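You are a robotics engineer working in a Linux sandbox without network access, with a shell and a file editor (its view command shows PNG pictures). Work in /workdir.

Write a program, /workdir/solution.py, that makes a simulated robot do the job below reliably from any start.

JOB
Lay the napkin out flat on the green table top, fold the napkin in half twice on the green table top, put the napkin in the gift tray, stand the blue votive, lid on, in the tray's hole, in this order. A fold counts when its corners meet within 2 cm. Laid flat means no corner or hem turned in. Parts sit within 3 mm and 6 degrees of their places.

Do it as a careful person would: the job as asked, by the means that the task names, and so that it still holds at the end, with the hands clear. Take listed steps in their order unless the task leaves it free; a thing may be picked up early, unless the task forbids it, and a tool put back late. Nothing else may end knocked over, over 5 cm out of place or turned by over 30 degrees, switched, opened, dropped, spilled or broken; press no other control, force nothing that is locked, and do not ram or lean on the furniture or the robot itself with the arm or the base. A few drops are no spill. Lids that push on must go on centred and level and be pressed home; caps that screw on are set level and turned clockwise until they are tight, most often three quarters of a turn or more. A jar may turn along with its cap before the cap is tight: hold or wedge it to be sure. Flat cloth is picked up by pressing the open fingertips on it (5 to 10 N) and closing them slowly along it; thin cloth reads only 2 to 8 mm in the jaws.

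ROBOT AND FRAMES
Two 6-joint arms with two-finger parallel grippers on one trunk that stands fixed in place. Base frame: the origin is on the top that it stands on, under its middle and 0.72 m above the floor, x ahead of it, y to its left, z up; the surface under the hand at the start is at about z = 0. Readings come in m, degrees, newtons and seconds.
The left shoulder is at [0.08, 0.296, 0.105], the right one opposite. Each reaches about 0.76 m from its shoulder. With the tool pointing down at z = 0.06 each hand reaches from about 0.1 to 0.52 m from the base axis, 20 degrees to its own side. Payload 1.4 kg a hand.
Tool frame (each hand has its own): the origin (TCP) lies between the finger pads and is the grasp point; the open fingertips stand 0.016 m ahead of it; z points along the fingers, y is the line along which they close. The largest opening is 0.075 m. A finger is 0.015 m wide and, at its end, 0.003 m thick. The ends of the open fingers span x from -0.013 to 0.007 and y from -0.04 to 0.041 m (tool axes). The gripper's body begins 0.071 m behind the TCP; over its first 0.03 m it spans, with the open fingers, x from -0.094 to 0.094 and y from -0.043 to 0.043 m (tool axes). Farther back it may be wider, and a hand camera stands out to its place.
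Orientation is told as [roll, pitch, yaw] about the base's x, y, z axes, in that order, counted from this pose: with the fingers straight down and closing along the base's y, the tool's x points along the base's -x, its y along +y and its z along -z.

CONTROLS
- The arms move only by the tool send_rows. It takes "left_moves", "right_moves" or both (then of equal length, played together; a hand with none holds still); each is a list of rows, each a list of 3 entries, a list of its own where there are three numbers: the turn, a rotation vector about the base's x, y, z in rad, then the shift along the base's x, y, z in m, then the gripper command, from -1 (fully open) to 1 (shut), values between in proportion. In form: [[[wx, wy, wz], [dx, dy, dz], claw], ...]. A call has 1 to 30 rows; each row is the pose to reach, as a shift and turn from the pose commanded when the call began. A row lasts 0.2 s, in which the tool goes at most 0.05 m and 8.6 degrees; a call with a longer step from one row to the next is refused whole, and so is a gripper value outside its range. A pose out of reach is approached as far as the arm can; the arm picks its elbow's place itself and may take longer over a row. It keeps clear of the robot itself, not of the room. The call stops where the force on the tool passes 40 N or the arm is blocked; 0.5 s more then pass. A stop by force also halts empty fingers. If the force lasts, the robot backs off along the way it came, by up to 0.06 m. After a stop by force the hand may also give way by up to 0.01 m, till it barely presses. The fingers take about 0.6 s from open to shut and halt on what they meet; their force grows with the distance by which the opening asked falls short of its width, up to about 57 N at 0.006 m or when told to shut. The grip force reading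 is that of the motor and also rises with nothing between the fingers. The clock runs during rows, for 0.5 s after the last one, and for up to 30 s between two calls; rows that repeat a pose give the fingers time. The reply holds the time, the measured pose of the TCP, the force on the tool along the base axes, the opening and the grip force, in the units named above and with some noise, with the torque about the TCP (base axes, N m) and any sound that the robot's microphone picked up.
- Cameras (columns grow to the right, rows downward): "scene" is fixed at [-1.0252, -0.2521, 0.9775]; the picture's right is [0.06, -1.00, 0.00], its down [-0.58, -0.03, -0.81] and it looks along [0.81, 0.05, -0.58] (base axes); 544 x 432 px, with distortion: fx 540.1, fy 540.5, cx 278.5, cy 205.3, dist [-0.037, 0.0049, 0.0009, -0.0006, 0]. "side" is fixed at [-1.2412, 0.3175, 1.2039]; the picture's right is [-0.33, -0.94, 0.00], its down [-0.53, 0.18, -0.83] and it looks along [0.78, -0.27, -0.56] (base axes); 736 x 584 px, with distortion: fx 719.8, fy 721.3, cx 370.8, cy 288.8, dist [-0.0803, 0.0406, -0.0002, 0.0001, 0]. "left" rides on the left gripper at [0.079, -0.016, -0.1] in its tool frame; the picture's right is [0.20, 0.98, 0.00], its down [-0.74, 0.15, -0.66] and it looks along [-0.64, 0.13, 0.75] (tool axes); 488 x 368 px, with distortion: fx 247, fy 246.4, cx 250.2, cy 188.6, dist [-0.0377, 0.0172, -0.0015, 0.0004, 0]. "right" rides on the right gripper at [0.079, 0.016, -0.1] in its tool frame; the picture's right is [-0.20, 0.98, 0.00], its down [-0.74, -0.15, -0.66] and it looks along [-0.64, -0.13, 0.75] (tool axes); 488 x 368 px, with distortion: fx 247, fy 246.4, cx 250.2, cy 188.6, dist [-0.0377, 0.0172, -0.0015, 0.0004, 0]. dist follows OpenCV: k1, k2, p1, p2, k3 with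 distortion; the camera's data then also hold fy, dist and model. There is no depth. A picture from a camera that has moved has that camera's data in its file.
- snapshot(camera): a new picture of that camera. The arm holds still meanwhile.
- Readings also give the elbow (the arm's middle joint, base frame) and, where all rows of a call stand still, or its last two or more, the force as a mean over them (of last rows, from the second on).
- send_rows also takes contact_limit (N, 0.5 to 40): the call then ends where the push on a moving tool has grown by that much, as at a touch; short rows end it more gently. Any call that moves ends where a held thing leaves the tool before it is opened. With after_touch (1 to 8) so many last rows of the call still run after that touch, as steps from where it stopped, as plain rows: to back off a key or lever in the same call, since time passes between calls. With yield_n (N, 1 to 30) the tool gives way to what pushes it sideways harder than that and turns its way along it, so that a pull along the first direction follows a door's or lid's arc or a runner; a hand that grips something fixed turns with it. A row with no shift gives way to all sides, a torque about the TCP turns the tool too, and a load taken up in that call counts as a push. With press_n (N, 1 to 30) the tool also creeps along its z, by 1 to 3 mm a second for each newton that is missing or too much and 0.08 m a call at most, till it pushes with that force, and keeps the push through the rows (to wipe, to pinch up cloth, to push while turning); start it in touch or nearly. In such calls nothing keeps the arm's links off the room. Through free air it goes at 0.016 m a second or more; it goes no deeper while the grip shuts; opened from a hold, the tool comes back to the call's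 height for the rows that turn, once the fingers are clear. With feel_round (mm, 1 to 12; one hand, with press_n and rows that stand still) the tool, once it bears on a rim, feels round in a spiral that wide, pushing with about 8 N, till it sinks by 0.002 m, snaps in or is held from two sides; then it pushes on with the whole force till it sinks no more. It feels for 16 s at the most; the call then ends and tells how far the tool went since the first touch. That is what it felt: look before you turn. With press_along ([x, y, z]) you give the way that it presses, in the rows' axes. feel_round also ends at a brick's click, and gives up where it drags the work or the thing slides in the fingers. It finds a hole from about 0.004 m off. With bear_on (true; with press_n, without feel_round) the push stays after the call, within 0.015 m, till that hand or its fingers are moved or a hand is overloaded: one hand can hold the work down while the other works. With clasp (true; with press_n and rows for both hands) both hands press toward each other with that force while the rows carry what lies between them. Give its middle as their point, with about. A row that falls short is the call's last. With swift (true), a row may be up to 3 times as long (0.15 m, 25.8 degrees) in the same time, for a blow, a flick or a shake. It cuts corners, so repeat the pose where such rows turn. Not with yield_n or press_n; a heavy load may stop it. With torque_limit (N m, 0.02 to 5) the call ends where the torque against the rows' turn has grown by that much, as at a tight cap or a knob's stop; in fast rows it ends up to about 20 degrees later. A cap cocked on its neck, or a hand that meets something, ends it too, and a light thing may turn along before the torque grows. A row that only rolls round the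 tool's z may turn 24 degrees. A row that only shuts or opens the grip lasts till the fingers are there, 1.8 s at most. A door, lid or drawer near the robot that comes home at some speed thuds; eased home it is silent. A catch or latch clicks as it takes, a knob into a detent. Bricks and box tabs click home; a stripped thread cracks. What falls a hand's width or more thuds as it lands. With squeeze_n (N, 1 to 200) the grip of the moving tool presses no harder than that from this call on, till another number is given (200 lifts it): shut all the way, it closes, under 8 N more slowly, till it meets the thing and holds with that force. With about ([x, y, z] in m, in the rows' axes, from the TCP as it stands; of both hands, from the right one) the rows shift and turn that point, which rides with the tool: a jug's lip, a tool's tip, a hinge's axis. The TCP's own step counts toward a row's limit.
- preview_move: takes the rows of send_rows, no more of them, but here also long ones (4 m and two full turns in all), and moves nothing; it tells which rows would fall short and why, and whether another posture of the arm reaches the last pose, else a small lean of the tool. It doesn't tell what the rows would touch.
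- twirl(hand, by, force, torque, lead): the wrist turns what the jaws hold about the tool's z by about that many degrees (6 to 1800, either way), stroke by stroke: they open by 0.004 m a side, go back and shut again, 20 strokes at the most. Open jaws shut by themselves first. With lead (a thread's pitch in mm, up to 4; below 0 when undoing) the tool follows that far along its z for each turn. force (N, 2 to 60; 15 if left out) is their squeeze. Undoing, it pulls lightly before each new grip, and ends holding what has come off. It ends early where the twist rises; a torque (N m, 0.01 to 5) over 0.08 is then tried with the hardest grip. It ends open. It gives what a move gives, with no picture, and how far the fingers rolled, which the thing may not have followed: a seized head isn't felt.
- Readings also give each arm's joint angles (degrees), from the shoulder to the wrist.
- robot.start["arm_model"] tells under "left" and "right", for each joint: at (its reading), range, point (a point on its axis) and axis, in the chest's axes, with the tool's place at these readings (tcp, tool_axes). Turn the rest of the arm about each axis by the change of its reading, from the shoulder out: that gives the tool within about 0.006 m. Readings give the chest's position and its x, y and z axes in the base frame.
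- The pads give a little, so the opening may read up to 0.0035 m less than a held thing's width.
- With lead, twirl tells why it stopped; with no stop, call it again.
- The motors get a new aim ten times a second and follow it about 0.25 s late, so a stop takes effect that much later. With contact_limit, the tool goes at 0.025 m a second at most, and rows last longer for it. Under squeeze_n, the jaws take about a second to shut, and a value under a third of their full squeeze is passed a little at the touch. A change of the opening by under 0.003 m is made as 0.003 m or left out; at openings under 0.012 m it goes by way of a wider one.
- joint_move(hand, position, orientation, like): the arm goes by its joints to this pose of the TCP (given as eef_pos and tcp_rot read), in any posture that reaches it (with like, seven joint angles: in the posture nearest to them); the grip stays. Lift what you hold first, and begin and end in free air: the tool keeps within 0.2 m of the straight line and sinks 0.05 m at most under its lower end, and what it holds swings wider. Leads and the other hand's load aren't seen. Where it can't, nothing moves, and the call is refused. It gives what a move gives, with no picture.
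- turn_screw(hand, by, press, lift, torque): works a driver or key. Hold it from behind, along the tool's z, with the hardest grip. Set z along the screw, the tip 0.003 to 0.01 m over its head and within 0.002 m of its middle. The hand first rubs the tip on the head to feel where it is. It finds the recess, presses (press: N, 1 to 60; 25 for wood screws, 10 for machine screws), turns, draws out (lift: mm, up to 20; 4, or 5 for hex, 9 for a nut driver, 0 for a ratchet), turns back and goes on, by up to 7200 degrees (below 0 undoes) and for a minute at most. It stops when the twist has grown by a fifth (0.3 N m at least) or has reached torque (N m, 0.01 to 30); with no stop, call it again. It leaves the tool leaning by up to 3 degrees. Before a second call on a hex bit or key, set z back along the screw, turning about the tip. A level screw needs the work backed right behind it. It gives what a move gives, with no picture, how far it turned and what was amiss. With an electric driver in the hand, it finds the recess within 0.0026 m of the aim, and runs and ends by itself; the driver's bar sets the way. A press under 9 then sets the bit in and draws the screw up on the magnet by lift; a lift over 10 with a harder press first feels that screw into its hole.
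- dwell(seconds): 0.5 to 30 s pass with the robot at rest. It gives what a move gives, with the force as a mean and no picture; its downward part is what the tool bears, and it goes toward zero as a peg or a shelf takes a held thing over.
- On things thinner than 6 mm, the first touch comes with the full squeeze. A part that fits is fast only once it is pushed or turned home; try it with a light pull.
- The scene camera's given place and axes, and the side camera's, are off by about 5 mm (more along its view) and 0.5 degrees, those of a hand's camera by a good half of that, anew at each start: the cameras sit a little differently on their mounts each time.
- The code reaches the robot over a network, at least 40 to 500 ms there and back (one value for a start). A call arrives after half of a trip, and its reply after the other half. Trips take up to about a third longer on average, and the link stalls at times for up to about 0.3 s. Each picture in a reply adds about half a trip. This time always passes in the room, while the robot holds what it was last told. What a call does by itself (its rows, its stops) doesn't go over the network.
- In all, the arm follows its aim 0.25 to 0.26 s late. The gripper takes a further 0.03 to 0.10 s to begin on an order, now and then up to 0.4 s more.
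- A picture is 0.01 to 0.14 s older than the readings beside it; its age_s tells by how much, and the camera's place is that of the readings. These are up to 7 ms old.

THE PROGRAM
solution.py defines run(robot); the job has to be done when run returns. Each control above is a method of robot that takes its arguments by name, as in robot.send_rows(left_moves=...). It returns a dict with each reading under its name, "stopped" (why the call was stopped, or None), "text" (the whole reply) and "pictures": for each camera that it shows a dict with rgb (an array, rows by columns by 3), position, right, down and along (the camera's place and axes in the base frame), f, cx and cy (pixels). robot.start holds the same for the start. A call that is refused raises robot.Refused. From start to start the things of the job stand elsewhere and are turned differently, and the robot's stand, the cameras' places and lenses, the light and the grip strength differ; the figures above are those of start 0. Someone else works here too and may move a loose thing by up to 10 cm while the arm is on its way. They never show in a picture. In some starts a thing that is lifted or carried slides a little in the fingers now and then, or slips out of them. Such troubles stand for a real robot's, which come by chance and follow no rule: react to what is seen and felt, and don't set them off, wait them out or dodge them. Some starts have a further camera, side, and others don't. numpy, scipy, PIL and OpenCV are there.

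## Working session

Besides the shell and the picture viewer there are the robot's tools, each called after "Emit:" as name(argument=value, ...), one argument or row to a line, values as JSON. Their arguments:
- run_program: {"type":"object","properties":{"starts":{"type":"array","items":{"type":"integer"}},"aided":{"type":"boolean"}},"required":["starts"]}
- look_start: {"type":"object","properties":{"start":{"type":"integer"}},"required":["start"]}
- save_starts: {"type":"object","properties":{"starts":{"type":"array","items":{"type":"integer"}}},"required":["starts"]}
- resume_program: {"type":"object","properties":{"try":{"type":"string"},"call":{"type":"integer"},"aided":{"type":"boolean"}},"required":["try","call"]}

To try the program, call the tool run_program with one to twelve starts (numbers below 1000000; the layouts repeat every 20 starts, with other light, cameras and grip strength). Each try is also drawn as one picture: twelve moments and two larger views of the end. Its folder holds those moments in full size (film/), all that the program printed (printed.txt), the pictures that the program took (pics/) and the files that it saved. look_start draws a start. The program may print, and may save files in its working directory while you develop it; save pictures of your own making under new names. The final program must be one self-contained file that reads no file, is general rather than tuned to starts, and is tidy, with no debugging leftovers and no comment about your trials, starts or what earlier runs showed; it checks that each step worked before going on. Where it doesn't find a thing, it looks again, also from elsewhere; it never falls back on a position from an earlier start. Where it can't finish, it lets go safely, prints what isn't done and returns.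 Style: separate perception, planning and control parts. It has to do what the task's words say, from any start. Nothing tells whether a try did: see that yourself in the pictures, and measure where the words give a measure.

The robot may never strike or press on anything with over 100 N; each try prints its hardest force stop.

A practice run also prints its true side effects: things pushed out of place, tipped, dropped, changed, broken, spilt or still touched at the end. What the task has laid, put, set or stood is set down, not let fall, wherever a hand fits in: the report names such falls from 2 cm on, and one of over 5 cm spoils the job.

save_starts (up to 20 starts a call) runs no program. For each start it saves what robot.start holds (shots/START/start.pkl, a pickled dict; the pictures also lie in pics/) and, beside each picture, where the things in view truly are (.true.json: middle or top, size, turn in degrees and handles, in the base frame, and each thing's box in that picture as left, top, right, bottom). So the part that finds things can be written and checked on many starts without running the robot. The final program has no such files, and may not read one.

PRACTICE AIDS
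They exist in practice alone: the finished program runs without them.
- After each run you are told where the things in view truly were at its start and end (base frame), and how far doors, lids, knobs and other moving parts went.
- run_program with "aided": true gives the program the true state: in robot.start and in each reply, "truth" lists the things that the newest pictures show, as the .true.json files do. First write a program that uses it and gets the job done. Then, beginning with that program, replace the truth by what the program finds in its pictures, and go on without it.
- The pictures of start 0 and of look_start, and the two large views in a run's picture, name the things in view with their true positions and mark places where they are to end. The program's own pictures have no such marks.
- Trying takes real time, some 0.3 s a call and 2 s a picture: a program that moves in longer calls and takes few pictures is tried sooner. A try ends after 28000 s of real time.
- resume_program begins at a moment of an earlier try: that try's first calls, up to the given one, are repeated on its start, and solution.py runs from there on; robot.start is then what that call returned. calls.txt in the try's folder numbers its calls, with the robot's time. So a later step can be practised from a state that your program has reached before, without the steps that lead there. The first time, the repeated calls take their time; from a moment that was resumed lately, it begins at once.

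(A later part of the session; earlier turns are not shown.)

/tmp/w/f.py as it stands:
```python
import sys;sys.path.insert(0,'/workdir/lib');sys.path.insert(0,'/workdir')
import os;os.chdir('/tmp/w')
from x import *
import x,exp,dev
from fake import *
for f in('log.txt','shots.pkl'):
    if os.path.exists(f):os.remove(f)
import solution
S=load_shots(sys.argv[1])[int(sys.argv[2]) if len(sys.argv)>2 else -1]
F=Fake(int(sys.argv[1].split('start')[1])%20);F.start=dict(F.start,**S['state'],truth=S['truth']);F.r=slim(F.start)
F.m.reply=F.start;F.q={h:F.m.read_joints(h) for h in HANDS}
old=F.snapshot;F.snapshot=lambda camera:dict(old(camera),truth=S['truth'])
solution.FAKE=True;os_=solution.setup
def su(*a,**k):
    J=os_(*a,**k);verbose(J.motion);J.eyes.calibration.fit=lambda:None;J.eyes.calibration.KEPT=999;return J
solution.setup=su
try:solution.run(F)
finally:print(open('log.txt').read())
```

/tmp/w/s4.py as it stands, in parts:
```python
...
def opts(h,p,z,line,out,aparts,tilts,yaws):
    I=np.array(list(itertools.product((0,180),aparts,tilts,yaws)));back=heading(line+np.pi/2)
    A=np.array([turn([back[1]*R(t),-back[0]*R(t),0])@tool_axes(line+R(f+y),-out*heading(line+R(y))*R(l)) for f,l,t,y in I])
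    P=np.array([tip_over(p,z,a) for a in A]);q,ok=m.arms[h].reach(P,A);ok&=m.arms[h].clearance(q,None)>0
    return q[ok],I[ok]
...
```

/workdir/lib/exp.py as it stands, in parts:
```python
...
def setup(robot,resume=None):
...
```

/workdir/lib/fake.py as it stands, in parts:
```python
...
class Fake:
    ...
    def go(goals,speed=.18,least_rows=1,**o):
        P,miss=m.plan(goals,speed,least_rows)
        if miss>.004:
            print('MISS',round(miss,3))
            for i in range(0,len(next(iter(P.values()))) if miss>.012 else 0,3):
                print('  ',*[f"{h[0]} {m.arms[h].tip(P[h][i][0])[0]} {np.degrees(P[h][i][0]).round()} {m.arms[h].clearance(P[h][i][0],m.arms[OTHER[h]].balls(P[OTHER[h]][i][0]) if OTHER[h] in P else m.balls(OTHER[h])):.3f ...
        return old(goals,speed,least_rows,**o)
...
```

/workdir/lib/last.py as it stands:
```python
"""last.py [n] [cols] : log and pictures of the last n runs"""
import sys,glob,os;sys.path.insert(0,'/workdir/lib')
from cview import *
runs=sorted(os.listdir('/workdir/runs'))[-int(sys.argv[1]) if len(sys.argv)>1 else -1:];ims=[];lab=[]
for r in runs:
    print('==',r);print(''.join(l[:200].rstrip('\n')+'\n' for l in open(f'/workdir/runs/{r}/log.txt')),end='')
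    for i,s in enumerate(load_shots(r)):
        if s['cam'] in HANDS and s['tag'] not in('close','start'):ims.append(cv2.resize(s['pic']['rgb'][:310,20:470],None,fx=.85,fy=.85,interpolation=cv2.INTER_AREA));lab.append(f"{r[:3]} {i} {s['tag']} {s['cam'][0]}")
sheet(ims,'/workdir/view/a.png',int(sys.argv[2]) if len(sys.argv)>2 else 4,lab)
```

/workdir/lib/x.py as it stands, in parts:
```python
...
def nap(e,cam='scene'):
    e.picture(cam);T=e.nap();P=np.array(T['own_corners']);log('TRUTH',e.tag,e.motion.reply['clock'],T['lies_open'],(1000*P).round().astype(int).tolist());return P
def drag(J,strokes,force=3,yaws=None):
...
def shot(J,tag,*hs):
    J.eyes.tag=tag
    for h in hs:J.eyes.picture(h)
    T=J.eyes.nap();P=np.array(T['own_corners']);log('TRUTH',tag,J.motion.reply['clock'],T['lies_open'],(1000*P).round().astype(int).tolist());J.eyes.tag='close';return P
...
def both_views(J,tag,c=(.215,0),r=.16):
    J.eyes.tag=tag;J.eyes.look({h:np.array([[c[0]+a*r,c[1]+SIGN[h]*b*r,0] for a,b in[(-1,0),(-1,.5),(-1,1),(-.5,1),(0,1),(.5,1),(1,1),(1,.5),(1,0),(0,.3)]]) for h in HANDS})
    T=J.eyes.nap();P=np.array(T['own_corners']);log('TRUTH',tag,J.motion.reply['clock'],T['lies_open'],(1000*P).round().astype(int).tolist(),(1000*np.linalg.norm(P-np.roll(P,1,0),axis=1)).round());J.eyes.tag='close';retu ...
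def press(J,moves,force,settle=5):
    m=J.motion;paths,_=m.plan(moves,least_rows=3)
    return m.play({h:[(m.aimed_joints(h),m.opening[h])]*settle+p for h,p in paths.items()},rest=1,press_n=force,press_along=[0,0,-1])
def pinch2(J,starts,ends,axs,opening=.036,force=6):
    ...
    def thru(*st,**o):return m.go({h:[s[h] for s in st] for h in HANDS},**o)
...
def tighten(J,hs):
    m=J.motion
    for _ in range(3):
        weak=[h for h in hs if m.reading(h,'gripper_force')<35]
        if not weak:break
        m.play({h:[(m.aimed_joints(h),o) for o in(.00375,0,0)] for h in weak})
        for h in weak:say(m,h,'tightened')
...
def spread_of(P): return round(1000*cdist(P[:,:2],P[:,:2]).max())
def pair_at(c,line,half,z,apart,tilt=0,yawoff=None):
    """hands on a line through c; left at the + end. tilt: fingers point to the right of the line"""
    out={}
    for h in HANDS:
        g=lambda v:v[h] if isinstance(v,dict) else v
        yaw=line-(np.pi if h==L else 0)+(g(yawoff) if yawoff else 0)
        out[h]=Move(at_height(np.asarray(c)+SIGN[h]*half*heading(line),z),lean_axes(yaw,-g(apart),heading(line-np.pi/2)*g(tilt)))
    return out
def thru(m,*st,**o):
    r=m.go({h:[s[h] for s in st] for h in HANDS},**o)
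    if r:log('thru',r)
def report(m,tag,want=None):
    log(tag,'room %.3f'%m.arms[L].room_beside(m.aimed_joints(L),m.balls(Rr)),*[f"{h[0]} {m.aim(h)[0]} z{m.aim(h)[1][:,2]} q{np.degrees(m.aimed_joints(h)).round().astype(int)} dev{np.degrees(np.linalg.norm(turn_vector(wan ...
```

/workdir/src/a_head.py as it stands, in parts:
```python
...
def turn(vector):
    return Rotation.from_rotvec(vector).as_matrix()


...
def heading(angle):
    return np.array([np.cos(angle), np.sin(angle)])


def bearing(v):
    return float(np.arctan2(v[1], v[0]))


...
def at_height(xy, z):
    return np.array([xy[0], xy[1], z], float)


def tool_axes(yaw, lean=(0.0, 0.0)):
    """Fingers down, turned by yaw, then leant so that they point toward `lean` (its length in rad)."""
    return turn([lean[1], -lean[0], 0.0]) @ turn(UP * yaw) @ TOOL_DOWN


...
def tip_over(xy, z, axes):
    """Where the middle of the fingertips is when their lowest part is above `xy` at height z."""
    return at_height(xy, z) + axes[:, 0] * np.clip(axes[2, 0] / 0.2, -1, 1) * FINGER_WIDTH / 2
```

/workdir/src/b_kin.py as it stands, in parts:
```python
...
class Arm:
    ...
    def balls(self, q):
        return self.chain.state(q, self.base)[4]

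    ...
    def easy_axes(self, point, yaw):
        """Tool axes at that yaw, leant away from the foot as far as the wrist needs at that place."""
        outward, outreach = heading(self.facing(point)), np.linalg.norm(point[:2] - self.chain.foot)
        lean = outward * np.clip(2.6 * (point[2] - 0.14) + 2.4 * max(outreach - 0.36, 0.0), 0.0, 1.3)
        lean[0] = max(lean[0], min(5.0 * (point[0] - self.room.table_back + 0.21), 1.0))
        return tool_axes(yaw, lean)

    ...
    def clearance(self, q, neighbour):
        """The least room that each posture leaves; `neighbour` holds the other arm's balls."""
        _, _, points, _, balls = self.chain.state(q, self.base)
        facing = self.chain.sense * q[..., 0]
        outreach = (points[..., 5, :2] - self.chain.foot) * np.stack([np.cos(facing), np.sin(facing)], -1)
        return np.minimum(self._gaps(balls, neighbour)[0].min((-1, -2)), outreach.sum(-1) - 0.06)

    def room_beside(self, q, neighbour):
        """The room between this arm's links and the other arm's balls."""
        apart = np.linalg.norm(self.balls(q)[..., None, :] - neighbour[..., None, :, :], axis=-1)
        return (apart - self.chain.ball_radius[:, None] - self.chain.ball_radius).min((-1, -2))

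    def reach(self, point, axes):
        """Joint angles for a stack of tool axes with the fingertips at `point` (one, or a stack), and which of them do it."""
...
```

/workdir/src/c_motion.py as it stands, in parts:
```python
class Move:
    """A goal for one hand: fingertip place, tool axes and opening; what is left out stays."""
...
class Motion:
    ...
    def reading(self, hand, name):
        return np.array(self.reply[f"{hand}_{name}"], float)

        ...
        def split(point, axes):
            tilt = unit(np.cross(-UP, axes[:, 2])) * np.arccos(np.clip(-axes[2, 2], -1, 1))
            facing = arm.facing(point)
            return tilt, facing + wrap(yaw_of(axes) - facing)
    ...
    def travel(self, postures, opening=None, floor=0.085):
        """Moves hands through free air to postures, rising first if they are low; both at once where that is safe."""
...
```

```bash
cd /workdir; cat > solution.py <<'EOF'
import sys; sys.path.insert(0,'/workdir/lib')
from x import *
FAKE=False
def run(robot):
    J=setup(robot,'013_start4');m,e,H=J.motion,J.eyes,J.hands;e.tag='close'
    P=np.array(e.nap()['own_corners'])[:,:2]
    line=bearing(P[1]+P[2]-P[0]-P[3])-np.pi/2;far=P.mean(0);c=far-.078*heading(line)+heading(line+np.pi/2)*.003;log(c,np.degrees(line))
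    g=pair_at(c,line,.056,0,{L:R(4),Rr:0});pts={h:g[h].point[:2] for h in HANDS}
    p=np.array([.22,.2,.15]);m.travel({L:m.arms[L].reach(p,m.arms[L].easy_axes(p,-1.9)[None])[0][0]},.045)
    pinch2(J,{Rr:pts[Rr]},{Rr:pts[Rr]},{Rr:g[Rr].axes},opening=.045);tighten(J,[Rr]);report(m,'A',g);shot(J,'A',Rr)
    w=pair_at(c,line,.056,0,R(48),R(10));m.go({Rr:Move(at_height(m.aim(Rr)[0],.014),w[Rr].axes)});report(m,'wait',w)
    pinch2(J,{L:pts[L]},{L:pts[L]},{L:g[L].axes},opening=.045);tighten(J,[L]);report(m,'B',g);shot(J,'B',L,Rr)
    t={h:m.tip(h)[0] for h in HANDS};half=np.linalg.norm((t[L]-t[Rr])[:2])/2+.003;c=(t[L]+t[Rr])[:2]/2;log(half)
    w=pair_at(c+[-.005,0],line+R(10),half,.09,{L:R(15),Rr:R(42)},{L:R(15),Rr:0});thru(m,w,speed=.12);report(m,'up',w)
    w=pair_at([.23,-.01],R(55),half,.16,R(32),.2);thru(m,w,speed=.12);report(m,'up',w)
    w=pair_at([.335,0],R(90),half,.16,R(30),.55);thru(m,pair_at([.26,0],R(90),half,.165,R(32),.3),w,speed=.12,rest=2);report(m,'top',w);shot(J,'top2',L)
    w=pair_at([.165,0],R(90),half,.014,R(30),.45)
    thru(m,pair_at([.302,0],R(90),half,.125,R(30),.5),pair_at([.187,0],R(90),half,.027,R(30),.45),w,speed=.15);report(m,'end',w);shot(J,'end2',L,Rr)
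    m.go({h:Move(m.aim(h)[0]-[.012,0,0],opening=.026) for h in HANDS},least_rows=4)
    m.go({h:Move(m.aim(h)[0]+[-.01,SIGN[h]*.03,.06]) for h in HANDS})
    log(spread_of(both_views(J,'fold2',(.23,0),.09)))
EOF
python /tmp/w/f.py 033_start4 4 2>&1 | cut -c1-230
```

```text
[ 0.228 -0.024] 14.501692172678585
down right 320.1 aim [ 0.174 -0.038  0.006] tip [ 0.174 -0.038  0.006] F [-0.7, -0.2, 0.8] open 0.045 0.0 
pinched right 323.2 aim [ 0.174 -0.038  0.006] tip [ 0.174 -0.038  0.006] F [-0.7, -0.2, 0.8] open 0.0015 0.0 
tightened right 324.5 aim [ 0.174 -0.038  0.006] tip [ 0.174 -0.038  0.006] F [-0.7, -0.2, 0.8] open 0.0015 0.0 
tightened right 325.8 aim [ 0.174 -0.038  0.006] tip [ 0.174 -0.038  0.006] F [-0.7, -0.2, 0.8] open 0.0015 0.0 
tightened right 327.1 aim [ 0.174 -0.038  0.006] tip [ 0.174 -0.038  0.006] F [-0.7, -0.2, 0.8] open 0.0015 0.0 
A room 0.038 l [0.223 0.197 0.15 ] z[ 0.035 -0.026 -0.999] q[ 43 -14 108  84  90 -66] dev57.0 r [ 0.174 -0.038  0.006] z[-0. -0. -1.] q[ 60  15 113  53  90  46] dev0.0
TRUTH A 327.1 0.5 [[339, -165, 3], [268, 139, 1], [263, 149, 1], [349, -154, 4]]
wait room 0.110 l [0.223 0.197 0.15 ] z[ 0.035 -0.026 -0.999] q[ 43 -14 108  84  90 -66] dev77.0 r [ 0.174 -0.038  0.014] z[ 0.725  0.19  -0.662] q[ 88  -2 139  25 136  53] dev8.0
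down left 333.6 aim [ 0.28  -0.011  0.006] tip [ 0.28  -0.011  0.006] F [-0.8, -0.4, 0.6] open 0.045 0.1 
pinched left 336.7 aim [ 0.28  -0.011  0.006] tip [ 0.28  -0.011  0.006] F [-0.8, -0.4, 0.6] open 0.0015 0.1 
tightened left 338.0 aim [ 0.28  -0.011  0.006] tip [ 0.28  -0.011  0.006] F [-0.8, -0.4, 0.6] open 0.0015 0.1 
tightened left 339.3 aim [ 0.28  -0.011  0.006] tip [ 0.28  -0.011  0.006] F [-0.8, -0.4, 0.6] open 0.0015 0.1 
tightened left 340.6 aim [ 0.28  -0.011  0.006] tip [ 0.28  -0.011  0.006] F [-0.8, -0.4, 0.6] open 0.0015 0.1 
B room 0.013 l [ 0.28  -0.011  0.006] z[ 0.056 -0.048 -0.997] q[  60   23  101   52   91 -103] dev8.0 r [ 0.174 -0.038  0.014] z[ 0.725  0.19  -0.662] q[ 88  -2 139  25 136  53] dev50.0
TRUTH B 340.6 0.5 [[339, -165, 3], [268, 139, 1], [263, 149, 1], [349, -154, 4]]
0.057665721517494134
up room 0.023 l [ 0.275 -0.001  0.09 ] z[ 0.008 -0.34  -0.94 ] q[ 54   6 105  53  79 -98] dev8.0 r [ 0.17  -0.049  0.09 ] z[ 0.609  0.278 -0.743] q[ 82 -18 131  42 124  49] dev0.0
up room 0.041 l [0.263 0.037 0.16 ] z[-0.166 -0.531 -0.831] q[ 42   1  95  69  60 -82] dev0.0 r [ 0.197 -0.057  0.16 ] z[ 0.442  0.337 -0.831] q[ 70 -17 112  56 108   7] dev0.0
top room 0.033 l [0.335 0.058 0.16 ] z[ 0.453 -0.5   -0.738] q[ 45 -11 115  34  88 -53] dev0.0 r [ 0.335 -0.058  0.16 ] z[ 0.453  0.5   -0.738] q[ 46 -12 116  34  89 -52] dev0.0
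TRUTH top2 346.9 0.5 [[339, -165, 3], [268, 139, 1], [263, 149, 1], [349, -154, 4]]
end room 0.033 l [0.165 0.058 0.014] z[ 0.377 -0.5   -0.78 ] q[ 79 -20 152  12 106 -23] dev0.0 r [ 0.165 -0.058  0.014] z[ 0.377  0.5   -0.78 ] q[ 81 -20 152  13 107 -22] dev0.0
TRUTH end2 349.4 0.5 [[339, -165, 3], [268, 139, 1], [263, 149, 1], [349, -154, 4]]
TRUTH fold2 360.8 0.5 [[339, -165, 3], [268, 139, 1], [263, 149, 1], [349, -154, 4]] [ 15. 312.  11. 315.]
323
```

```bash
cd /workdir; sed -n 1,30p /tmp/w/s4.py | cut -c1-250; cat > /tmp/w/s6.py <<'EOF'
exec(open('/tmp/w/s4.py').read().split('AP=')[0])
for al,c in((14.5,[.228,-.024]),(15,[.215,-.025]),(20,[.215,-.035]),(25,[.215,-.035]),(30,[.215,-.035])):
  c=np.array(c);line=R(al)
  for half in(.05,.056):
    P={L:c+half*heading(line),Rr:c-half*heading(line)}
    qa,ia=opts(Rr,P[Rr],.014,line,-1,[25,35,42,50,56],[-20,-10,0,10,20,30],[-15,0,15])
    for lean in(-12,-8,-4,0,4,8):
        qb,ib=opts(L,P[L],.004,line,1,[lean],[0],[0])
        if not len(qb):continue
        r=m.arms[Rr].room_beside(qa,m.arms[L].balls(qb[0]));i=r.argmax()
        print(al,c,half,'lean',lean,'own clearance %.3f'%m.arms[L].clearance(qb[0],None),'room %.3f'%r[i],ia[i])
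EOF
python /tmp/w/s6.py
```

```text
import sys;sys.path.insert(0,'/workdir/lib')
from x import *
from fake import *
F=Fake(4);m=Motion(F,MODEL);room=Room(.448,[a.chain.foot for a in m.arms.values()])
for a in m.arms.values():a.room=room
def opts(h,p,z,line,out,aparts,tilts,yaws):
    I=np.array(list(itertools.product((0,180),aparts,tilts,yaws)));back=heading(line+np.pi/2)
    A=np.array([turn([back[1]*R(t),-back[0]*R(t),0])@tool_axes(line+R(f+y),-out*heading(line+R(y))*R(l)) for f,l,t,y in I])
    P=np.array([tip_over(p,z,a) for a in A]);q,ok=m.arms[h].reach(P,A);ok&=m.arms[h].clearance(q,None)>0
    return q[ok],I[ok]
AP=[-30,-20,-10,0,10,20,27,33,38]
for al in(0,10,20):
  for cx in(.22,.235,.25):
    for cy in(0,-.04,-.08):
        c=np.array([cx,cy]);line=R(al);res=[]
        for far in HANDS:
            near=OTHER[far];P={far:c+.06*heading(line),near:c-.06*heading(line)};O={far:1,near:-1}
            for first in HANDS:
                sec=OTHER[first]
                if not len(opts(first,P[first],.004,line,O[first],AP,[0],[0])[0]):continue
                qa,ia=opts(first,P[first],.012,line,O[first],AP,[-45,-30,-15,0,15,30,45],[-15,0,15]);qb,ib=opts(sec,P[sec],.004,line,O[sec],AP,[0],[-10,0,10])
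                if len(qa) and len(qb):
                    r=m.arms[first].room_beside(qa[:,None],m.arms[sec].balls(qb)[None]);i,j=np.unravel_index(r.argmax(),r.shape)
                    res.append((round(r.max(),3),'far',far,'first',first,ia[i].tolist(),ib[j].tolist()))
        print(al,cx,cy,sorted(res,reverse=True)[:1])
14.5 [ 0.228 -0.024] 0.05 lean -12 own clearance 0.014 room -0.001 [180  25  10 -15]
14.5 [ 0.228 -0.024] 0.05 lean -8 own clearance 0.002 room 0.004 [180  25  20   0]
14.5 [ 0.228 -0.024] 0.05 lean -4 own clearance 0.005 room 0.005 [ 0 50  0 15]
14.5 [ 0.228 -0.024] 0.05 lean 0 own clearance 0.004 room 0.008 [ 0 50  0 15]
14.5 [ 0.228 -0.024] 0.05 lean 4 own clearance 0.003 room 0.018 [180  35  30 -15]
14.5 [ 0.228 -0.024] 0.05 lean 8 own clearance 0.004 room 0.017 [180  35  30 -15]
14.5 [ 0.228 -0.024] 0.056 lean -12 own clearance 0.008 room -0.000 [180  25  30   0]
14.5 [ 0.228 -0.024] 0.056 lean -8 own clearance 0.003 room 0.011 [ 0 50  0 15]
15 [ 0.215 -0.025] 0.05 lean -12 own clearance 0.029 room -0.009 [180  25  30   0]
15 [ 0.215 -0.025] 0.05 lean -8 own clearance 0.017 room -0.002 [180  25  30   0]
15 [ 0.215 -0.025] 0.05 lean -4 own clearance 0.006 room 0.005 [180  25  30   0]
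15 [ 0.215 -0.025] 0.05 lean 0 own clearance 0.017 room 0.008 [ 0 50  0 15]
15 [ 0.215 -0.025] 0.05 lean 4 own clearance 0.017 room 0.008 [ 0 50  0 15]
15 [ 0.215 -0.025] 0.05 lean 8 own clearance 0.017 room 0.008 [180  25  30 -15]
15 [ 0.215 -0.025] 0.056 lean -12 own clearance 0.022 room -0.010 [180  25  30 -15]
15 [ 0.215 -0.025] 0.056 lean -8 own clearance 0.010 room -0.003 [180  25  30 -15]
15 [ 0.215 -0.025] 0.056 lean -4 own clearance 0.013 room 0.014 [ 0 50  0 15]
15 [ 0.215 -0.025] 0.056 lean 0 own clearance 0.011 room 0.017 [ 0 50  0 15]
15 [ 0.215 -0.025] 0.056 lean 4 own clearance 0.011 room 0.016 [ 0 50  0 15]
15 [ 0.215 -0.025] 0.056 lean 8 own clearance 0.012 room 0.019 [  0  50 -10  15]
20 [ 0.215 -0.035] 0.05 lean -12 own clearance 0.031 room -0.008 [180  25  20 -15]
20 [ 0.215 -0.035] 0.05 lean -8 own clearance 0.019 room -0.002 [180  25  20 -15]
20 [ 0.215 -0.035] 0.05 lean -4 own clearance 0.008 room 0.004 [180  25  20 -15]
20 [ 0.215 -0.035] 0.05 lean 0 own clearance 0.020 room 0.016 [ 0 50  0  0]
20 [ 0.215 -0.035] 0.05 lean 4 own clearance 0.020 room 0.016 [ 0 50  0  0]
20 [ 0.215 -0.035] 0.05 lean 8 own clearance 0.021 room 0.016 [ 0 50  0  0]
20 [ 0.215 -0.035] 0.056 lean -12 own clearance 0.024 room 0.002 [180  25  20   0]
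20 [ 0.215 -0.035] 0.056 lean -8 own clearance 0.013 room 0.009 [180  25  20   0]
20 [ 0.215 -0.035] 0.056 lean -4 own clearance 0.002 room 0.007 [180  25  20   0]
20 [ 0.215 -0.035] 0.056 lean 0 own clearance 0.015 room 0.026 [ 0 50  0  0]
20 [ 0.215 -0.035] 0.056 lean 4 own clearance 0.015 room 0.026 [ 0 50  0  0]
20 [ 0.215 -0.035] 0.056 lean 8 own clearance 0.016 room 0.027 [ 0 50 20  0]
25 [ 0.215 -0.035] 0.05 lean -12 own clearance 0.033 room -0.007 [180  35  30 -15]
25 [ 0.215 -0.035] 0.05 lean -8 own clearance 0.021 room -0.000 [180  35  30 -15]
25 [ 0.215 -0.035] 0.05 lean -4 own clearance 0.011 room 0.007 [180  35  30 -15]
25 [ 0.215 -0.035] 0.05 lean 0 own clearance 0.000 room 0.014 [180  35  30 -15]
25 [ 0.215 -0.035] 0.05 lean 4 own clearance 0.025 room 0.016 [ 0 50  0  0]
25 [ 0.215 -0.035] 0.05 lean 8 own clearance 0.026 room 0.017 [180  35  30 -15]
25 [ 0.215 -0.035] 0.056 lean -12 own clearance 0.026 room 0.000 [180  35  30 -15]
25 [ 0.215 -0.035] 0.056 lean -8 own clearance 0.015 room 0.008 [180  35  30 -15]
25 [ 0.215 -0.035] 0.056 lean -4 own clearance 0.004 room 0.016 [180  35  30 -15]
25 [ 0.215 -0.035] 0.056 lean 0 own clearance 0.020 room 0.026 [ 0 50  0  0]
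25 [ 0.215 -0.035] 0.056 lean 4 own clearance 0.020 room 0.026 [ 0 50  0  0]
25 [ 0.215 -0.035] 0.056 lean 8 own clearance 0.021 room 0.027 [ 0 50 20  0]
30 [ 0.215 -0.035] 0.05 lean -12 own clearance 0.035 room 0.000 [180  35  20 -15]
30 [ 0.215 -0.035] 0.05 lean -8 own clearance 0.024 room 0.007 [180  35  20 -15]
30 [ 0.215 -0.035] 0.05 lean -4 own clearance 0.014 room 0.010 [180  35  20 -15]
30 [ 0.215 -0.035] 0.05 lean 0 own clearance 0.004 room 0.014 [180  35  30 -15]
30 [ 0.215 -0.035] 0.05 lean 4 own clearance 0.031 room 0.016 [ 0 50  0  0]
30 [ 0.215 -0.035] 0.05 lean 8 own clearance 0.032 room 0.016 [ 0 50  0  0]
30 [ 0.215 -0.035] 0.056 lean -12 own clearance 0.029 room 0.004 [180  25  10 -15]
30 [ 0.215 -0.035] 0.056 lean -8 own clearance 0.018 room 0.006 [180  25  20 -15]
30 [ 0.215 -0.035] 0.056 lean -4 own clearance 0.008 room 0.012 [180  25  20 -15]
30 [ 0.215 -0.035] 0.056 lean 0 own clearance 0.025 room 0.026 [ 0 50  0  0]
30 [ 0.215 -0.035] 0.056 lean 4 own clearance 0.025 room 0.026 [ 0 50  0  0]
30 [ 0.215 -0.035] 0.056 lean 8 own clearance 0.027 room 0.027 [ 0 50  0  0]
```

```bash
cd /workdir; python - <<'EOF'
s=open('solution.py').read()
s=s.replace("c=far-.078*heading(line)+","c=far-.085*heading(line)+").replace("{L:R(4),Rr:0}","{L:R(0),Rr:0}").replace("w=pair_at(c,line,.056,0,R(48),R(10))","w=pair_at(c,line,.056,0,R(50),0,R(15))")
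open('solution.py','w').write(s)
EOF
python /tmp/w/f.py 033_start4 4 2>&1 | cut -c1-230 | grep -v tightened | head -12
```

```text
[ 0.222 -0.026] 14.501692172678585
down right 320.1 aim [ 0.167 -0.04   0.006] tip [ 0.167 -0.04   0.006] F [-0.7, -0.2, 0.8] open 0.045 0.0 
pinched right 323.2 aim [ 0.167 -0.04   0.006] tip [ 0.167 -0.04   0.006] F [-0.7, -0.2, 0.8] open 0.0015 0.0 
A room 0.039 l [0.223 0.197 0.15 ] z[ 0.035 -0.026 -0.999] q[ 43 -14 108  84  90 -66] dev57.0 r [ 0.167 -0.04   0.006] z[-0. -0. -1.] q[ 61  14 114  52  90  46] dev0.0
TRUTH A 327.1 0.5 [[339, -165, 3], [268, 139, 1], [263, 149, 1], [349, -154, 4]]
wait room 0.141 l [0.223 0.197 0.15 ] z[ 0.035 -0.026 -0.999] q[ 43 -14 108  84  90 -66] dev64.0 r [ 0.167 -0.04   0.014] z[ 0.653  0.369 -0.662] q[ 86 -14 150  11 128  44] dev1.0
down left 333.2 aim [ 0.276 -0.012  0.006] tip [ 0.276 -0.012  0.006] F [-0.8, -0.4, 0.6] open 0.045 0.1 
pinched left 336.3 aim [ 0.276 -0.012  0.006] tip [ 0.276 -0.012  0.006] F [-0.8, -0.4, 0.6] open 0.0015 0.1 
B room 0.014 l [ 0.276 -0.012  0.006] z[ 0.022 -0.005 -1.   ] q[  61   26   98   56   91 -104] dev1.0 r [ 0.167 -0.04   0.014] z[ 0.653  0.369 -0.662] q[ 86 -14 150  11 128  44] dev51.0
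TRUTH B 340.2 0.5 [[339, -165, 3], [268, 139, 1], [263, 149, 1], [349, -154, 4]]
0.05899460201956708
up room 0.029 l [ 0.27  -0.002  0.09 ] z[-0.024 -0.34  -0.94 ] q[ 54   7 104  54  77 -99] dev6.0 r [ 0.163 -0.051  0.09 ] z[ 0.609  0.278 -0.743] q[ 84 -19 131  43 125  51] dev0.0
```

Emit:
resume_program(
  try="033_start4",
  call=134,
  aided=true,
)

```text
start 4: the program ran to its end; ended at 381 s after 27 calls; force stops 0; side effects: none; picture: runs/035_start4/film.png
truly, at the start (base frame, m): napkin middle [0.128, -0.039, 0.018], its own corners [[0.075, 0.053, 0.001], [0.171, 0.023, 0.004], [0.099, -0.104, 0.029], [0.119, 0.004, 0.044]], 22% lying open; green table top top [0.199, -0.32, 0.0], turned 90.0 degrees; gift tray top [0.21, -0.707, 0.005], turned 90.0 degrees; votive candle middle [0.012, -0.444, 0.027], turned 179.0 degrees; votive lid middle [0.015, -0.761, 0.015], turned 158.0 degrees; gift tray middle [0.21, -0.67, 0.014], turned -90.0 degrees; door lever middle [0.472, 0.561, 0.301], turned to -0.0 degrees (shut 0.0, open 40.0)
truly, at the end (base frame, m): napkin middle [0.231, -0.022, 0.011], its own corners [[0.35, -0.05, 0.003], [0.272, -0.023, 0.001], [0.292, 0.055, 0.001], [0.292, 0.07, 0.003]], 28% lying open; green table top top [0.199, -0.32, 0.0], turned 90.0 degrees; gift tray top [0.21, -0.707, 0.005], turned 90.0 degrees; votive candle middle [0.012, -0.444, 0.027], turned 179.0 degrees; votive lid middle [0.015, -0.761, 0.015], turned 158.0 degrees
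truly, parts that move: door lever turns from 0 (shut) to 40 (open) degrees: -0 at the start, -0 to -0 on the way, -0 at the end
```

```bash
cd /workdir; python lib/last.py 1 4
```

```text
== 035_start4
[ 0.222 -0.026] 14.501692172678585
down right 322.4 aim [ 0.167 -0.04   0.006] tip [ 0.166 -0.039  0.007] F [-0.1, -0.3, 0.8] open 0.0448 0.0 
pinched right 331.5 aim [ 0.165 -0.039  0.004] tip [ 0.165 -0.039  0.004] F [-1.3, -0.5, 7.4] open 0.0086 17.6 
tightened right 333.9 aim [ 0.165 -0.039  0.004] tip [ 0.165 -0.039  0.004] F [-0.5, -0.7, 1.4] open 0.0018 54.4 
A room 0.040 l [0.223 0.197 0.15 ] z[ 0.035 -0.026 -0.999] q[ 43 -14 108  84  90 -66] dev57.0 r [ 0.165 -0.039  0.004] z[-0.018  0.002 -1.   ] q[ 61  14 114  52  89  47] dev1.0
TRUTH A 333.9 0.47 [[315, -168, 3], [252, 135, 1], [246, 144, 1], [326, -158, 4]]
wait room 0.140 l [0.223 0.197 0.15 ] z[ 0.036 -0.027 -0.999] q[ 43 -14 108  83  90 -66] dev64.0 r [ 0.165 -0.039  0.014] z[ 0.653  0.369 -0.662] q[ 86 -13 150  12 129  45] dev1.0
down left 341.8 aim [ 0.276 -0.012  0.006] tip [ 0.274 -0.011  0.007] F [-1.2, 1.7, 1.0] open 0.0448 0.2 
pinched left 350.8 aim [ 0.276 -0.011  0.004] tip [ 0.276 -0.011  0.004] F [-1.5, 0.4, 7.8] open 0.0088 20.7 
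tightened left 352.5 aim [ 0.276 -0.011  0.004] tip [ 0.276 -0.011  0.004] F [-0.3, -0.5, 9.3] open 0.008 34.0 
tightened left 354.2 aim [ 0.276 -0.011  0.004] tip [ 0.276 -0.011  0.004] F [-0.3, -0.3, 10.3] open 0.008 34.1 
tightened left 355.7 aim [ 0.276 -0.011  0.004] tip [ 0.276 -0.011  0.004] F [-1.0, -1.4, 10.4] open 0.008 33.4 
B room 0.017 l [ 0.276 -0.011  0.004] z[ 0.032  0.002 -0.999] q[  61   26   98   55   92 -104] dev2.0 r [ 0.165 -0.039  0.014] z[ 0.653  0.369 -0.662] q[ 86 -13 150  12 129  45] dev51.0
TRUTH B 355.7 0.42 [[312, -160, 3], [257, 123, 1], [251, 131, 1], [316, -132, 7]]
0.05938604716152074
up room 0.030 l [ 0.27  -0.001  0.09 ] z[-0.026 -0.34  -0.94 ] q[ 54   7 104  54  77 -99] dev6.0 r [ 0.162 -0.05   0.09 ] z[ 0.609  0.278 -0.743] q[ 84 -18 131  43 125  52] dev0.0
up room 0.044 l [0.264 0.039 0.16 ] z[-0.166 -0.531 -0.831] q[ 41   1  95  69  59 -83] dev0.0 r [ 0.196 -0.059  0.16 ] z[ 0.442  0.337 -0.831] q[ 71 -17 112  56 108   8] dev0.0
top room 0.036 l [0.335 0.059 0.16 ] z[ 0.453 -0.5   -0.738] q[ 44 -11 115  34  88 -53] dev0.0 r [ 0.335 -0.059  0.16 ] z[ 0.453  0.5   -0.738] q[ 46 -13 116  34  89 -52] dev0.0
TRUTH top2 365.1 0.1 [[335, -68, 2], [291, -18, 1], [327, 30, 10], [355, 62, 39]]
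end room 0.036 l [0.165 0.059 0.014] z[ 0.377 -0.5   -0.78 ] q[ 78 -20 152  12 105 -24] dev0.0 r [ 0.165 -0.059  0.014] z[ 0.377  0.5   -0.78 ] q[ 81 -21 153  13 107 -22] dev0.0
TRUTH end2 368.7 0.27 [[350, -49, 3], [273, -23, 1], [291, 56, 1], [288, 72, 3]]
TRUTH fold2 379.5 0.28 [[350, -50, 3], [272, -23, 1], [292, 55, 1], [292, 70, 3]] [133.  83.  81.  15.]
133
```

View /workdir/view/a.png

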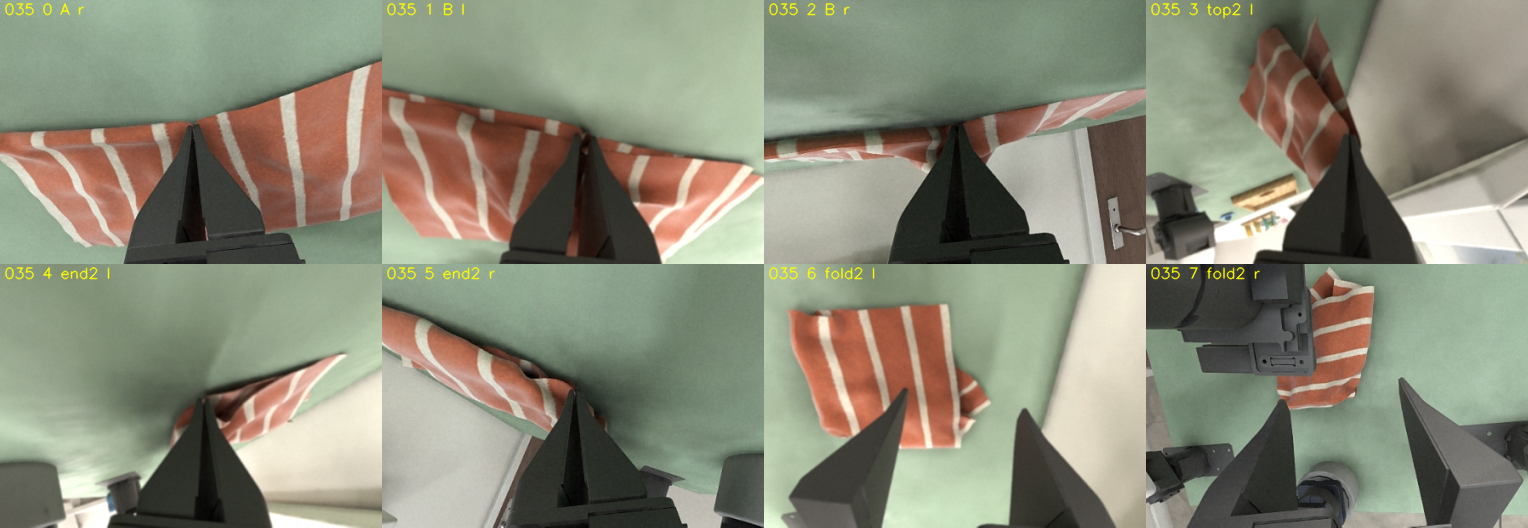

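```bash
cd /workdir
cat > /tmp/w/s7.py <<'EOF'
exec(open('/tmp/w/s4.py').read().split('def opts')[0])
def level(h,p,yaws,leans):
    I=np.array(list(itertools.product(yaws,leans)));A=np.array([tool_axes(R(y))@turn([0,R(l),0]) for y,l in I])
    q,ok=m.arms[h].reach(np.array([tip_over(p,.004,a) for a in A]),A);ok&=m.arms[h].clearance(q,None)>0
    return q[ok],I[ok]
def wait(h,p,z,yaw):
    I=np.array([(t,d,g) for t in(-25,0,25) for d in range(0,360,20) for g in(20,32,42,50,58)]);A=np.array([tool_axes(R(yaw+t),R(g)*heading(R(d))) for t,d,g in I])
    q,ok=m.arms[h].reach(at_height(p,z),A);ok&=m.arms[h].clearance(q,None)>0
    return q[ok],I[ok]
if __name__=='__main__':
 for al in(0,-20,20):
  for x0 in(.12,):
   for y0 in(.04,):
    u=heading(R(al));o=np.array([x0+.078,y0])-.078*u
    for kind,far_s,far_yaw in(('perp',.143,0),('scoop',.136,90),('along',.116,90)):
      for near in HANDS:
        far=OTHER[near];P={near:o+.05*u,far:o+far_s*u};Y={near:al+90,far:al+far_yaw}
        for first in HANDS:
            sec=OTHER[first];best=(-1,)
            for fl in(0,180):
                if not len(level(first,P[first],[Y[first]+fl],[-10,0,10])[0]):continue
                qa,ia=wait(first,P[first],.02,Y[first]+fl)
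                qb,ib=level(sec,P[sec],[Y[sec],Y[sec]+180],[-8,0,8] if sec==near else[-30,-20,-10,0,10,20,30])
                if len(qa) and len(qb):
                    r=m.arms[first].room_beside(qa[:,None],m.arms[sec].balls(qb)[None]);i,j=np.unravel_index(r.argmax(),r.shape)
                    best=max(best,(round(r.max(),3),Y[first]+fl,ia[i].tolist(),ib[j].tolist()))
            if best[0]>.005:print(al,kind,'near',near[0],'first',first[0],best)
EOF
python /tmp/w/s7.py
```

```text
0 perp near l first l (np.float64(0.006), 270, [0, 60, 32], [0, -10])
0 scoop near l first l (np.float64(0.01), 270, [25, 20, 50], [90, 10])
0 scoop near r first r (np.float64(0.006), 90, [0, 0, 42], [270, 20])
-20 perp near l first l (np.float64(0.022), 250, [-25, 300, 42], [160, -20])
-20 scoop near l first l (np.float64(0.013), 250, [25, 320, 50], [70, -20])
-20 scoop near r first r (np.float64(0.02), 70, [0, 40, 50], [70, 20])
-20 along near r first r (np.float64(0.01), 70, [0, 20, 42], [70, 30])
20 perp near l first l (np.float64(0.008), 290, [-25, 40, 32], [20, 0])
20 perp near r first r (np.float64(0.02), 110, [-25, 0, 50], [200, -20])
20 scoop near r first r (np.float64(0.014), 110, [-25, 0, 50], [290, 20])
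```

```bash
cd /workdir; cat runs/021_start4/solution.py; cut -c1-200 runs/021_start4/log.txt; sed -n 1,12p runs/028_start4/solution.py | cut -c1-220;  cut -c1-200 runs/028_start4/log.txt
```

```text
import sys; sys.path.insert(0,'/workdir/lib')
from x import *
def run(robot):
    J=setup(robot,'013_start4');m,e,H=J.motion,J.eyes,J.hands;e.tag='close'
    def thru(*st,**o):return m.go({h:[s[h] for s in st] for h in HANDS},**o)
    gap=m.tip(L)[0][1]-m.tip(Rr)[0][1]
    def at(x,z,g=None,vert=False):
        out={}
        for h in HANDS:
            p=np.array([x,SIGN[h]*(g or gap)/2,z]);out[h]=Move(p,tool_axes(0) if vert else m.arms[h].easy_axes(p,0))
        return out
    def rep(t):
        e.tag=t;nap(e);log('   tips',m.tip(L)[0],m.tip(Rr)[0],m.reply['left_force'],m.reply['right_force'],m.reply['left_opening'],m.reply['right_opening'])
    thru(at(.09,.05),at(.2,.22),at(.24,.35),speed=.22);rep('hang')
    robot.dwell(seconds=2);rep('hang+2')
    for d in (.01,.02):
        thru(at(.24,.35,gap+d),rest=1);rep(f'wider {d}')
    gap+=.008
    m.ROW_SHIFT,m.ROW_TURN=.145,R(25)
    thru(at(.24,.44),at(.24,.44),at(.24,.33),at(.24,.44),at(.24,.33),at(.24,.44),at(.24,.35),speed=.7,swift=True,rest=2);rep('updown')
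    thru(at(.32,.35),at(.19,.35),at(.32,.35),at(.19,.35),at(.26,.35),speed=.7,swift=True,rest=4);rep('shaken')
    m.ROW_SHIFT,m.ROW_TURN=.046,R(8.2)
    low=min(np.array(e.nap()['own_corners'])[2:,2]);hang=.35-low;log('hang',hang)
    thru(at(.38,hang+.012),speed=.15,rest=3);rep('ready')
    thru(at(.33,hang-.03),at(.12,.035),at(.085,.016,vert=True),at(.076,.008,vert=True),speed=.15);rep('laid')
    press(J,{h:[Move(m.aim(h)[0]+np.array([0,SIGN[h]*.025*s,0]),opening=.05*s) for s in(.4,.7,1)] for h in HANDS},3)
    P=both_views(J,'A')
TRUTH hang 244.8 0.14 [[239, -91, 329], [236, 119, 325], [241, 161, 87], [258, -147, 80]]
   tips [0.243 0.107 0.346] [ 0.242 -0.105  0.35 ] [-1.2, -0.3, -3.7] [1.3, -0.3, 2.1] 0.0016 0.0016
TRUTH hang+2 244.8 0.14 [[239, -91, 329], [237, 118, 324], [262, 162, 86], [267, -147, 80]]
   tips [0.243 0.107 0.346] [ 0.242 -0.105  0.35 ] [-1.2, -0.3, -3.7] [1.3, -0.3, 2.1] 0.0016 0.0016
TRUTH wider 0.01 250.7 0.12 [[239, -95, 327], [237, 123, 324], [268, 162, 86], [269, -145, 78]]
   tips [0.243 0.111 0.347] [ 0.242 -0.11   0.348] [0.2, -1.0, 0.9] [-0.6, 1.1, 2.0] 0.0016 0.0016
TRUTH wider 0.02 253.0 0.11 [[240, -99, 328], [235, 127, 325], [262, 163, 86], [268, -144, 78]]
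   tips [0.242 0.116 0.347] [ 0.243 -0.114  0.348] [-0.6, -1.4, -1.3] [0.3, 0.9, 2.4] 0.0016 0.0016
TRUTH updown 256.6 0.11 [[240, -96, 332], [238, 123, 327], [267, 161, 89], [266, -147, 83]]
   tips [0.244 0.111 0.349] [ 0.243 -0.109  0.354] [-0.4, 1.0, -0.8] [-0.1, -0.2, 1.4] 0.0016 0.0016
TRUTH shaken 260.2 0.12 [[259, -97, 328], [258, 123, 326], [296, 163, 89], [292, -143, 79]]
   tips [0.264 0.111 0.348] [ 0.262 -0.11   0.35 ] [0.1, -0.1, -2.0] [0.2, -0.3, -1.5] 0.0016 0.0016
hang 0.27099999999999996
TRUTH ready 263.7 0.12 [[384, -98, 262], [379, 126, 261], [405, 162, 27], [382, -145, 16]]
   tips [0.381 0.109 0.279] [ 0.383 -0.108  0.281] [0.8, -0.7, 1.4] [0.2, 0.3, -0.2] 0.0016 0.0016
TRUTH laid 269.0 0.9 [[73, -128, 1], [70, 130, 1], [360, 163, 1], [384, -147, 4]]
   tips [0.08  0.11  0.006] [ 0.079 -0.108  0.007] [-0.6, 0.1, 1.6] [0.6, 2.1, 0.4] 0.0016 0.0016
TRUTH A 278.4 0.96 [[71, -155, 1], [72, 159, 1], [360, 163, 1], [385, -147, 4]] [314. 314. 288. 311.]
import sys; sys.path.insert(0,'/workdir/lib')
from x import *
def run(robot):
    J=setup(robot,'013_start4');m,e,H=J.motion,J.eyes,J.hands;e.tag='close'
    edge={L:.157,Rr:-.156};depth={L:.022,Rr:.014};op=.04
    def both(f):return {h:f(h,SIGN[h]) for h in HANDS}
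    a=both(lambda h,s:np.array([.27,edge[h]-s*depth[h]+s*op/2]));b=both(lambda h,s:a[h]-[0,s*op/2])
    pinch2(J,a,b,both(lambda h,s:tool_axes(0)),opening=op);tighten(J,HANDS);shot(J,'T1',L,Rr)
    m.go(both(lambda h,s:Move(m.aim(h)[0]+[0,-s*.01,.04])),speed=.1);shot(J,'T1 up',L,Rr)
    m.go(both(lambda h,s:Move(at_height(b[h],.008))),speed=.1)
    press(J,both(lambda h,s:[Move(m.aim(h)[0]+[0,s*.02*k,0],opening=.04*k) for k in(.5,1)]),3)
    m.go(both(lambda h,s:Move(m.aim(h)[0]+UP*.06)));P=shot(J,'T1 free',L,Rr)
down left 317.7 aim [0.27  0.155 0.006] tip [0.271 0.154 0.008] F [-0.3, 0.1, 1.6] open 0.0396 0.0 
down right 317.7 aim [ 0.27  -0.162  0.006] tip [ 0.272 -0.163  0.006] F [-0.2, 1.0, 1.7] open 0.04 0.1 
pinched left 321.2 aim [0.27  0.139 0.003] tip [0.27  0.139 0.003] F [0.0, 2.6, 7.5] open 0.0016 54.2 
pinched right 321.2 aim [ 0.271 -0.148  0.003] tip [ 0.271 -0.148  0.003] F [-1.7, -3.9, 7.2] open 0.0076 8.3 
tightened right 323.9 aim [ 0.271 -0.148  0.003] tip [ 0.271 -0.149  0.004] F [-0.5, -1.9, 0.1] open 0.0012 53.4 
TRUTH T1 323.9 0.48 [[318, -164, 4], [325, 149, 1], [311, 160, 1], [322, -156, 4]]
TRUTH T1 up 327.1 0.47 [[318, -163, 5], [325, 149, 3], [295, 154, 26], [315, -149, 26]]
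TRUTH T1 free 335.1 0.49 [[321, -176, 4], [328, 137, 1], [305, 145, 2], [327, -167, 5]]
 left 342.5 aim [0.265 0.143 0.014] tip [0.264 0.151 0.013] F [-0.9, -0.7, 1.3] open 0.0296 0.0 
[ 0.157 -0.605 -0.781]
 right 342.5 aim [ 0.265 -0.178  0.017] tip [ 0.263 -0.185  0.016] F [0.4, -1.3, -0.8] open 0.03 0.0 
[ 0.172  0.718 -0.674]
   ! send_rows 344.9 stopped in row 7 (right hand): the force on the tool passed its limit at 40 N (the readings are from after the stop); the commanded pose is now the measured one []
TRUTH slid 344.9 0.49 [[321, -176, 4], [328, 137, 1], [305, 145, 2], [327, -167, 5]]
TRUTH T2 348.6 0.49 [[321, -176, 4], [328, 137, 1], [305, 145, 2], [327, -167, 5]]
TRUTH T2 up 351.9 0.49 [[321, -176, 4], [328, 137, 1], [305, 145, 2], [327, -167, 5]]
 left 351.9 aim [0.262 0.15  0.043] tip [0.261 0.149 0.043] F [-1.4, 0.6, -1.8] open 0.0 38.5 
 right 351.9 aim [ 0.265 -0.178  0.042] tip [ 0.264 -0.178  0.042] F [-0.2, -0.2, -1.1] open 0.0 42.2 
```

```bash
cd /workdir; cat >> lib/x.py <<'EOF'
def at_pt(m,h,p,yaw,extra=(0,0)):
    """easy axes plus an extra lean"""
    p=np.array(p,float);ax=m.arms[h].easy_axes(p,yaw);return Move(p,turn([extra[1],-extra[0],0.])@ax)
def unpinch(J,shifts,opening=.05,force=3):
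    m=J.motion
    press(J,{h:[Move(m.aim(h)[0]+at_height(d,0)*opening/2*s,opening=opening*s) for s in(.4,.7,1)] for h,d in shifts.items()},force)
    m.go({h:Move(m.aim(h)[0]+UP*.05) for h in shifts},speed=.15)
def tight2(J,h,fake=False):
    m=J.motion
    for k in range(3):
        if fake or m.reading(h,'opening')<.004:return True
        o=m.reading(h,'opening')+.003+.003*k
        m.go({h:[Move(m.aim(h)[0]+UP*.001,opening=o),Move(opening=0)]},least_rows=2);say(m,h,'tightened')
    return m.reading(h,'opening')<.004
EOF
cat > solution.py <<'EOF'
import sys; sys.path.insert(0,'/workdir/lib')
from x import *
FAKE=False
def run(robot):
    J=setup(robot,'013_start4');m,e,H=J.motion,J.eyes,J.hands;e.tag='close'
    P=np.array(e.nap()['own_corners'])[:,:2];cor={L:P[1],Rr:P[0]};op=.038
    off={h:np.array([.010,-SIGN[h]*(.009+op)]) for h in HANDS};ax={h:tool_axes(0) for h in HANDS}
    pinch2(J,{h:cor[h]+off[h]+[0,SIGN[h]*op/2] for h in HANDS},{h:cor[h]+off[h] for h in HANDS},ax,opening=op)
    for h in HANDS:tight2(J,h,FAKE)
    t={h:m.tip(h)[0] for h in HANDS};gap=t[L][1]-t[Rr][1]+.006;X,Y=.125,-.06
    at=lambda x,z,y=Y:{h:at_pt(m,h,[x,y+SIGN[h]*gap/2,z],0) for h in HANDS}
    thru(m,at(.1,.05,0),at(.18,.24,Y/2),at(X+.02,.335),speed=.22,rest=1);report(m,'hang');shot(J,'hang')
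    thru(m,at(X,.29),speed=.15,rest=2);shot(J,'ready')
    thru(m,at(X+.05,.243),at(X+.19,.125),speed=.15,rest=1);report(m,'turn');shot(J,'turn',L)
    thru(m,at(X+.11,.10),at(X+.05,.055),speed=.15);P=shot(J,'near',L,Rr)[:,:2]
    P[2,0]-=.02
    if FAKE:P[2],P[3]=[X,Y+.156],[X,Y-.156]
    line=bearing(P[2]-P[3]);c=(P[2]+P[3])/2+.010*heading(line-np.pi/2)
    fin=lambda d,z:{h:Move(at_height(c+d*heading(line-np.pi/2)+SIGN[h]*gap/2*heading(line),z),tool_axes(line-np.pi/2)) for h in HANDS}
    thru(m,fin(.008,.019),fin(0,.009),speed=.1,least_rows=2);report(m,'down',fin(0,0));shot(J,'down')
    unpinch(J,{h:SIGN[h]*heading(line) for h in HANDS})
    P=both_views(J,'fold1',(X+.078,Y),.13)[:,:2]
    log('pairs',1000*(P[1]-P[2]),1000*(P[0]-P[3]))
EOF
python /tmp/w/f.py 021_start4 2>&1 | cut -c1-230
```

```text
down left 283.6 aim [0.082 0.131 0.006] tip [0.082 0.131 0.006] F [-0.9, 0.7, -1.0] open 0.038 0.0 
down right 283.6 aim [ 0.081 -0.127  0.006] tip [ 0.081 -0.127  0.006] F [0.1, 0.8, -0.3] open 0.038 0.1 
pinched left 286.7 aim [0.082 0.112 0.006] tip [0.082 0.112 0.006] F [-0.9, 0.7, -1.0] open 0.0015 0.0 
pinched right 286.7 aim [ 0.081 -0.108  0.006] tip [ 0.081 -0.108  0.006] F [0.1, 0.8, -0.3] open 0.0015 0.1 
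hang room 0.184 l [0.145 0.053 0.335] z[ 0.228 -0.595 -0.77 ] q[ 55 -16  74  84  81  59] dev r [ 0.145 -0.173  0.335] z[ 0.534  0.552 -0.641] q[ 39 -41  86  85  85  43] dev
TRUTH hang 290.2 0.96 [[71, -155, 1], [72, 159, 1], [360, 163, 1], [385, -147, 4]]
TRUTH ready 292.7 0.96 [[71, -155, 1], [72, 159, 1], [360, 163, 1], [385, -147, 4]]
turn room 0.064 l [0.315 0.053 0.125] z[ 0.395  0.    -0.919] q[ 47  11  90  63 107  45] dev r [ 0.315 -0.173  0.125] z[ 0.395 -0.    -0.919] q[ 30  -8 110  58 101  28] dev
TRUTH turn 296.2 0.96 [[71, -155, 1], [72, 159, 1], [360, 163, 1], [385, -147, 4]]
TRUTH near 298.1 0.96 [[71, -155, 1], [72, 159, 1], [360, 163, 1], [385, -147, 4]]
down room 0.038 l [0.135 0.053 0.009] z[-0.  0. -1.] q[ 63   7 121  52  90  63] dev0.0 r [ 0.135 -0.173  0.009] z[-0.  0. -1.] q[ 47 -17 143  54  90  47] dev0.0
TRUTH down 299.8 0.96 [[71, -155, 1], [72, 159, 1], [360, 163, 1], [385, -147, 4]]
TRUTH fold1 307.9 0.96 [[71, -155, 1], [72, 159, 1], [360, 163, 1], [385, -147, 4]] [314. 314. 288. 311.]
pairs [-288.   -4.] [-314.   -8.]
```

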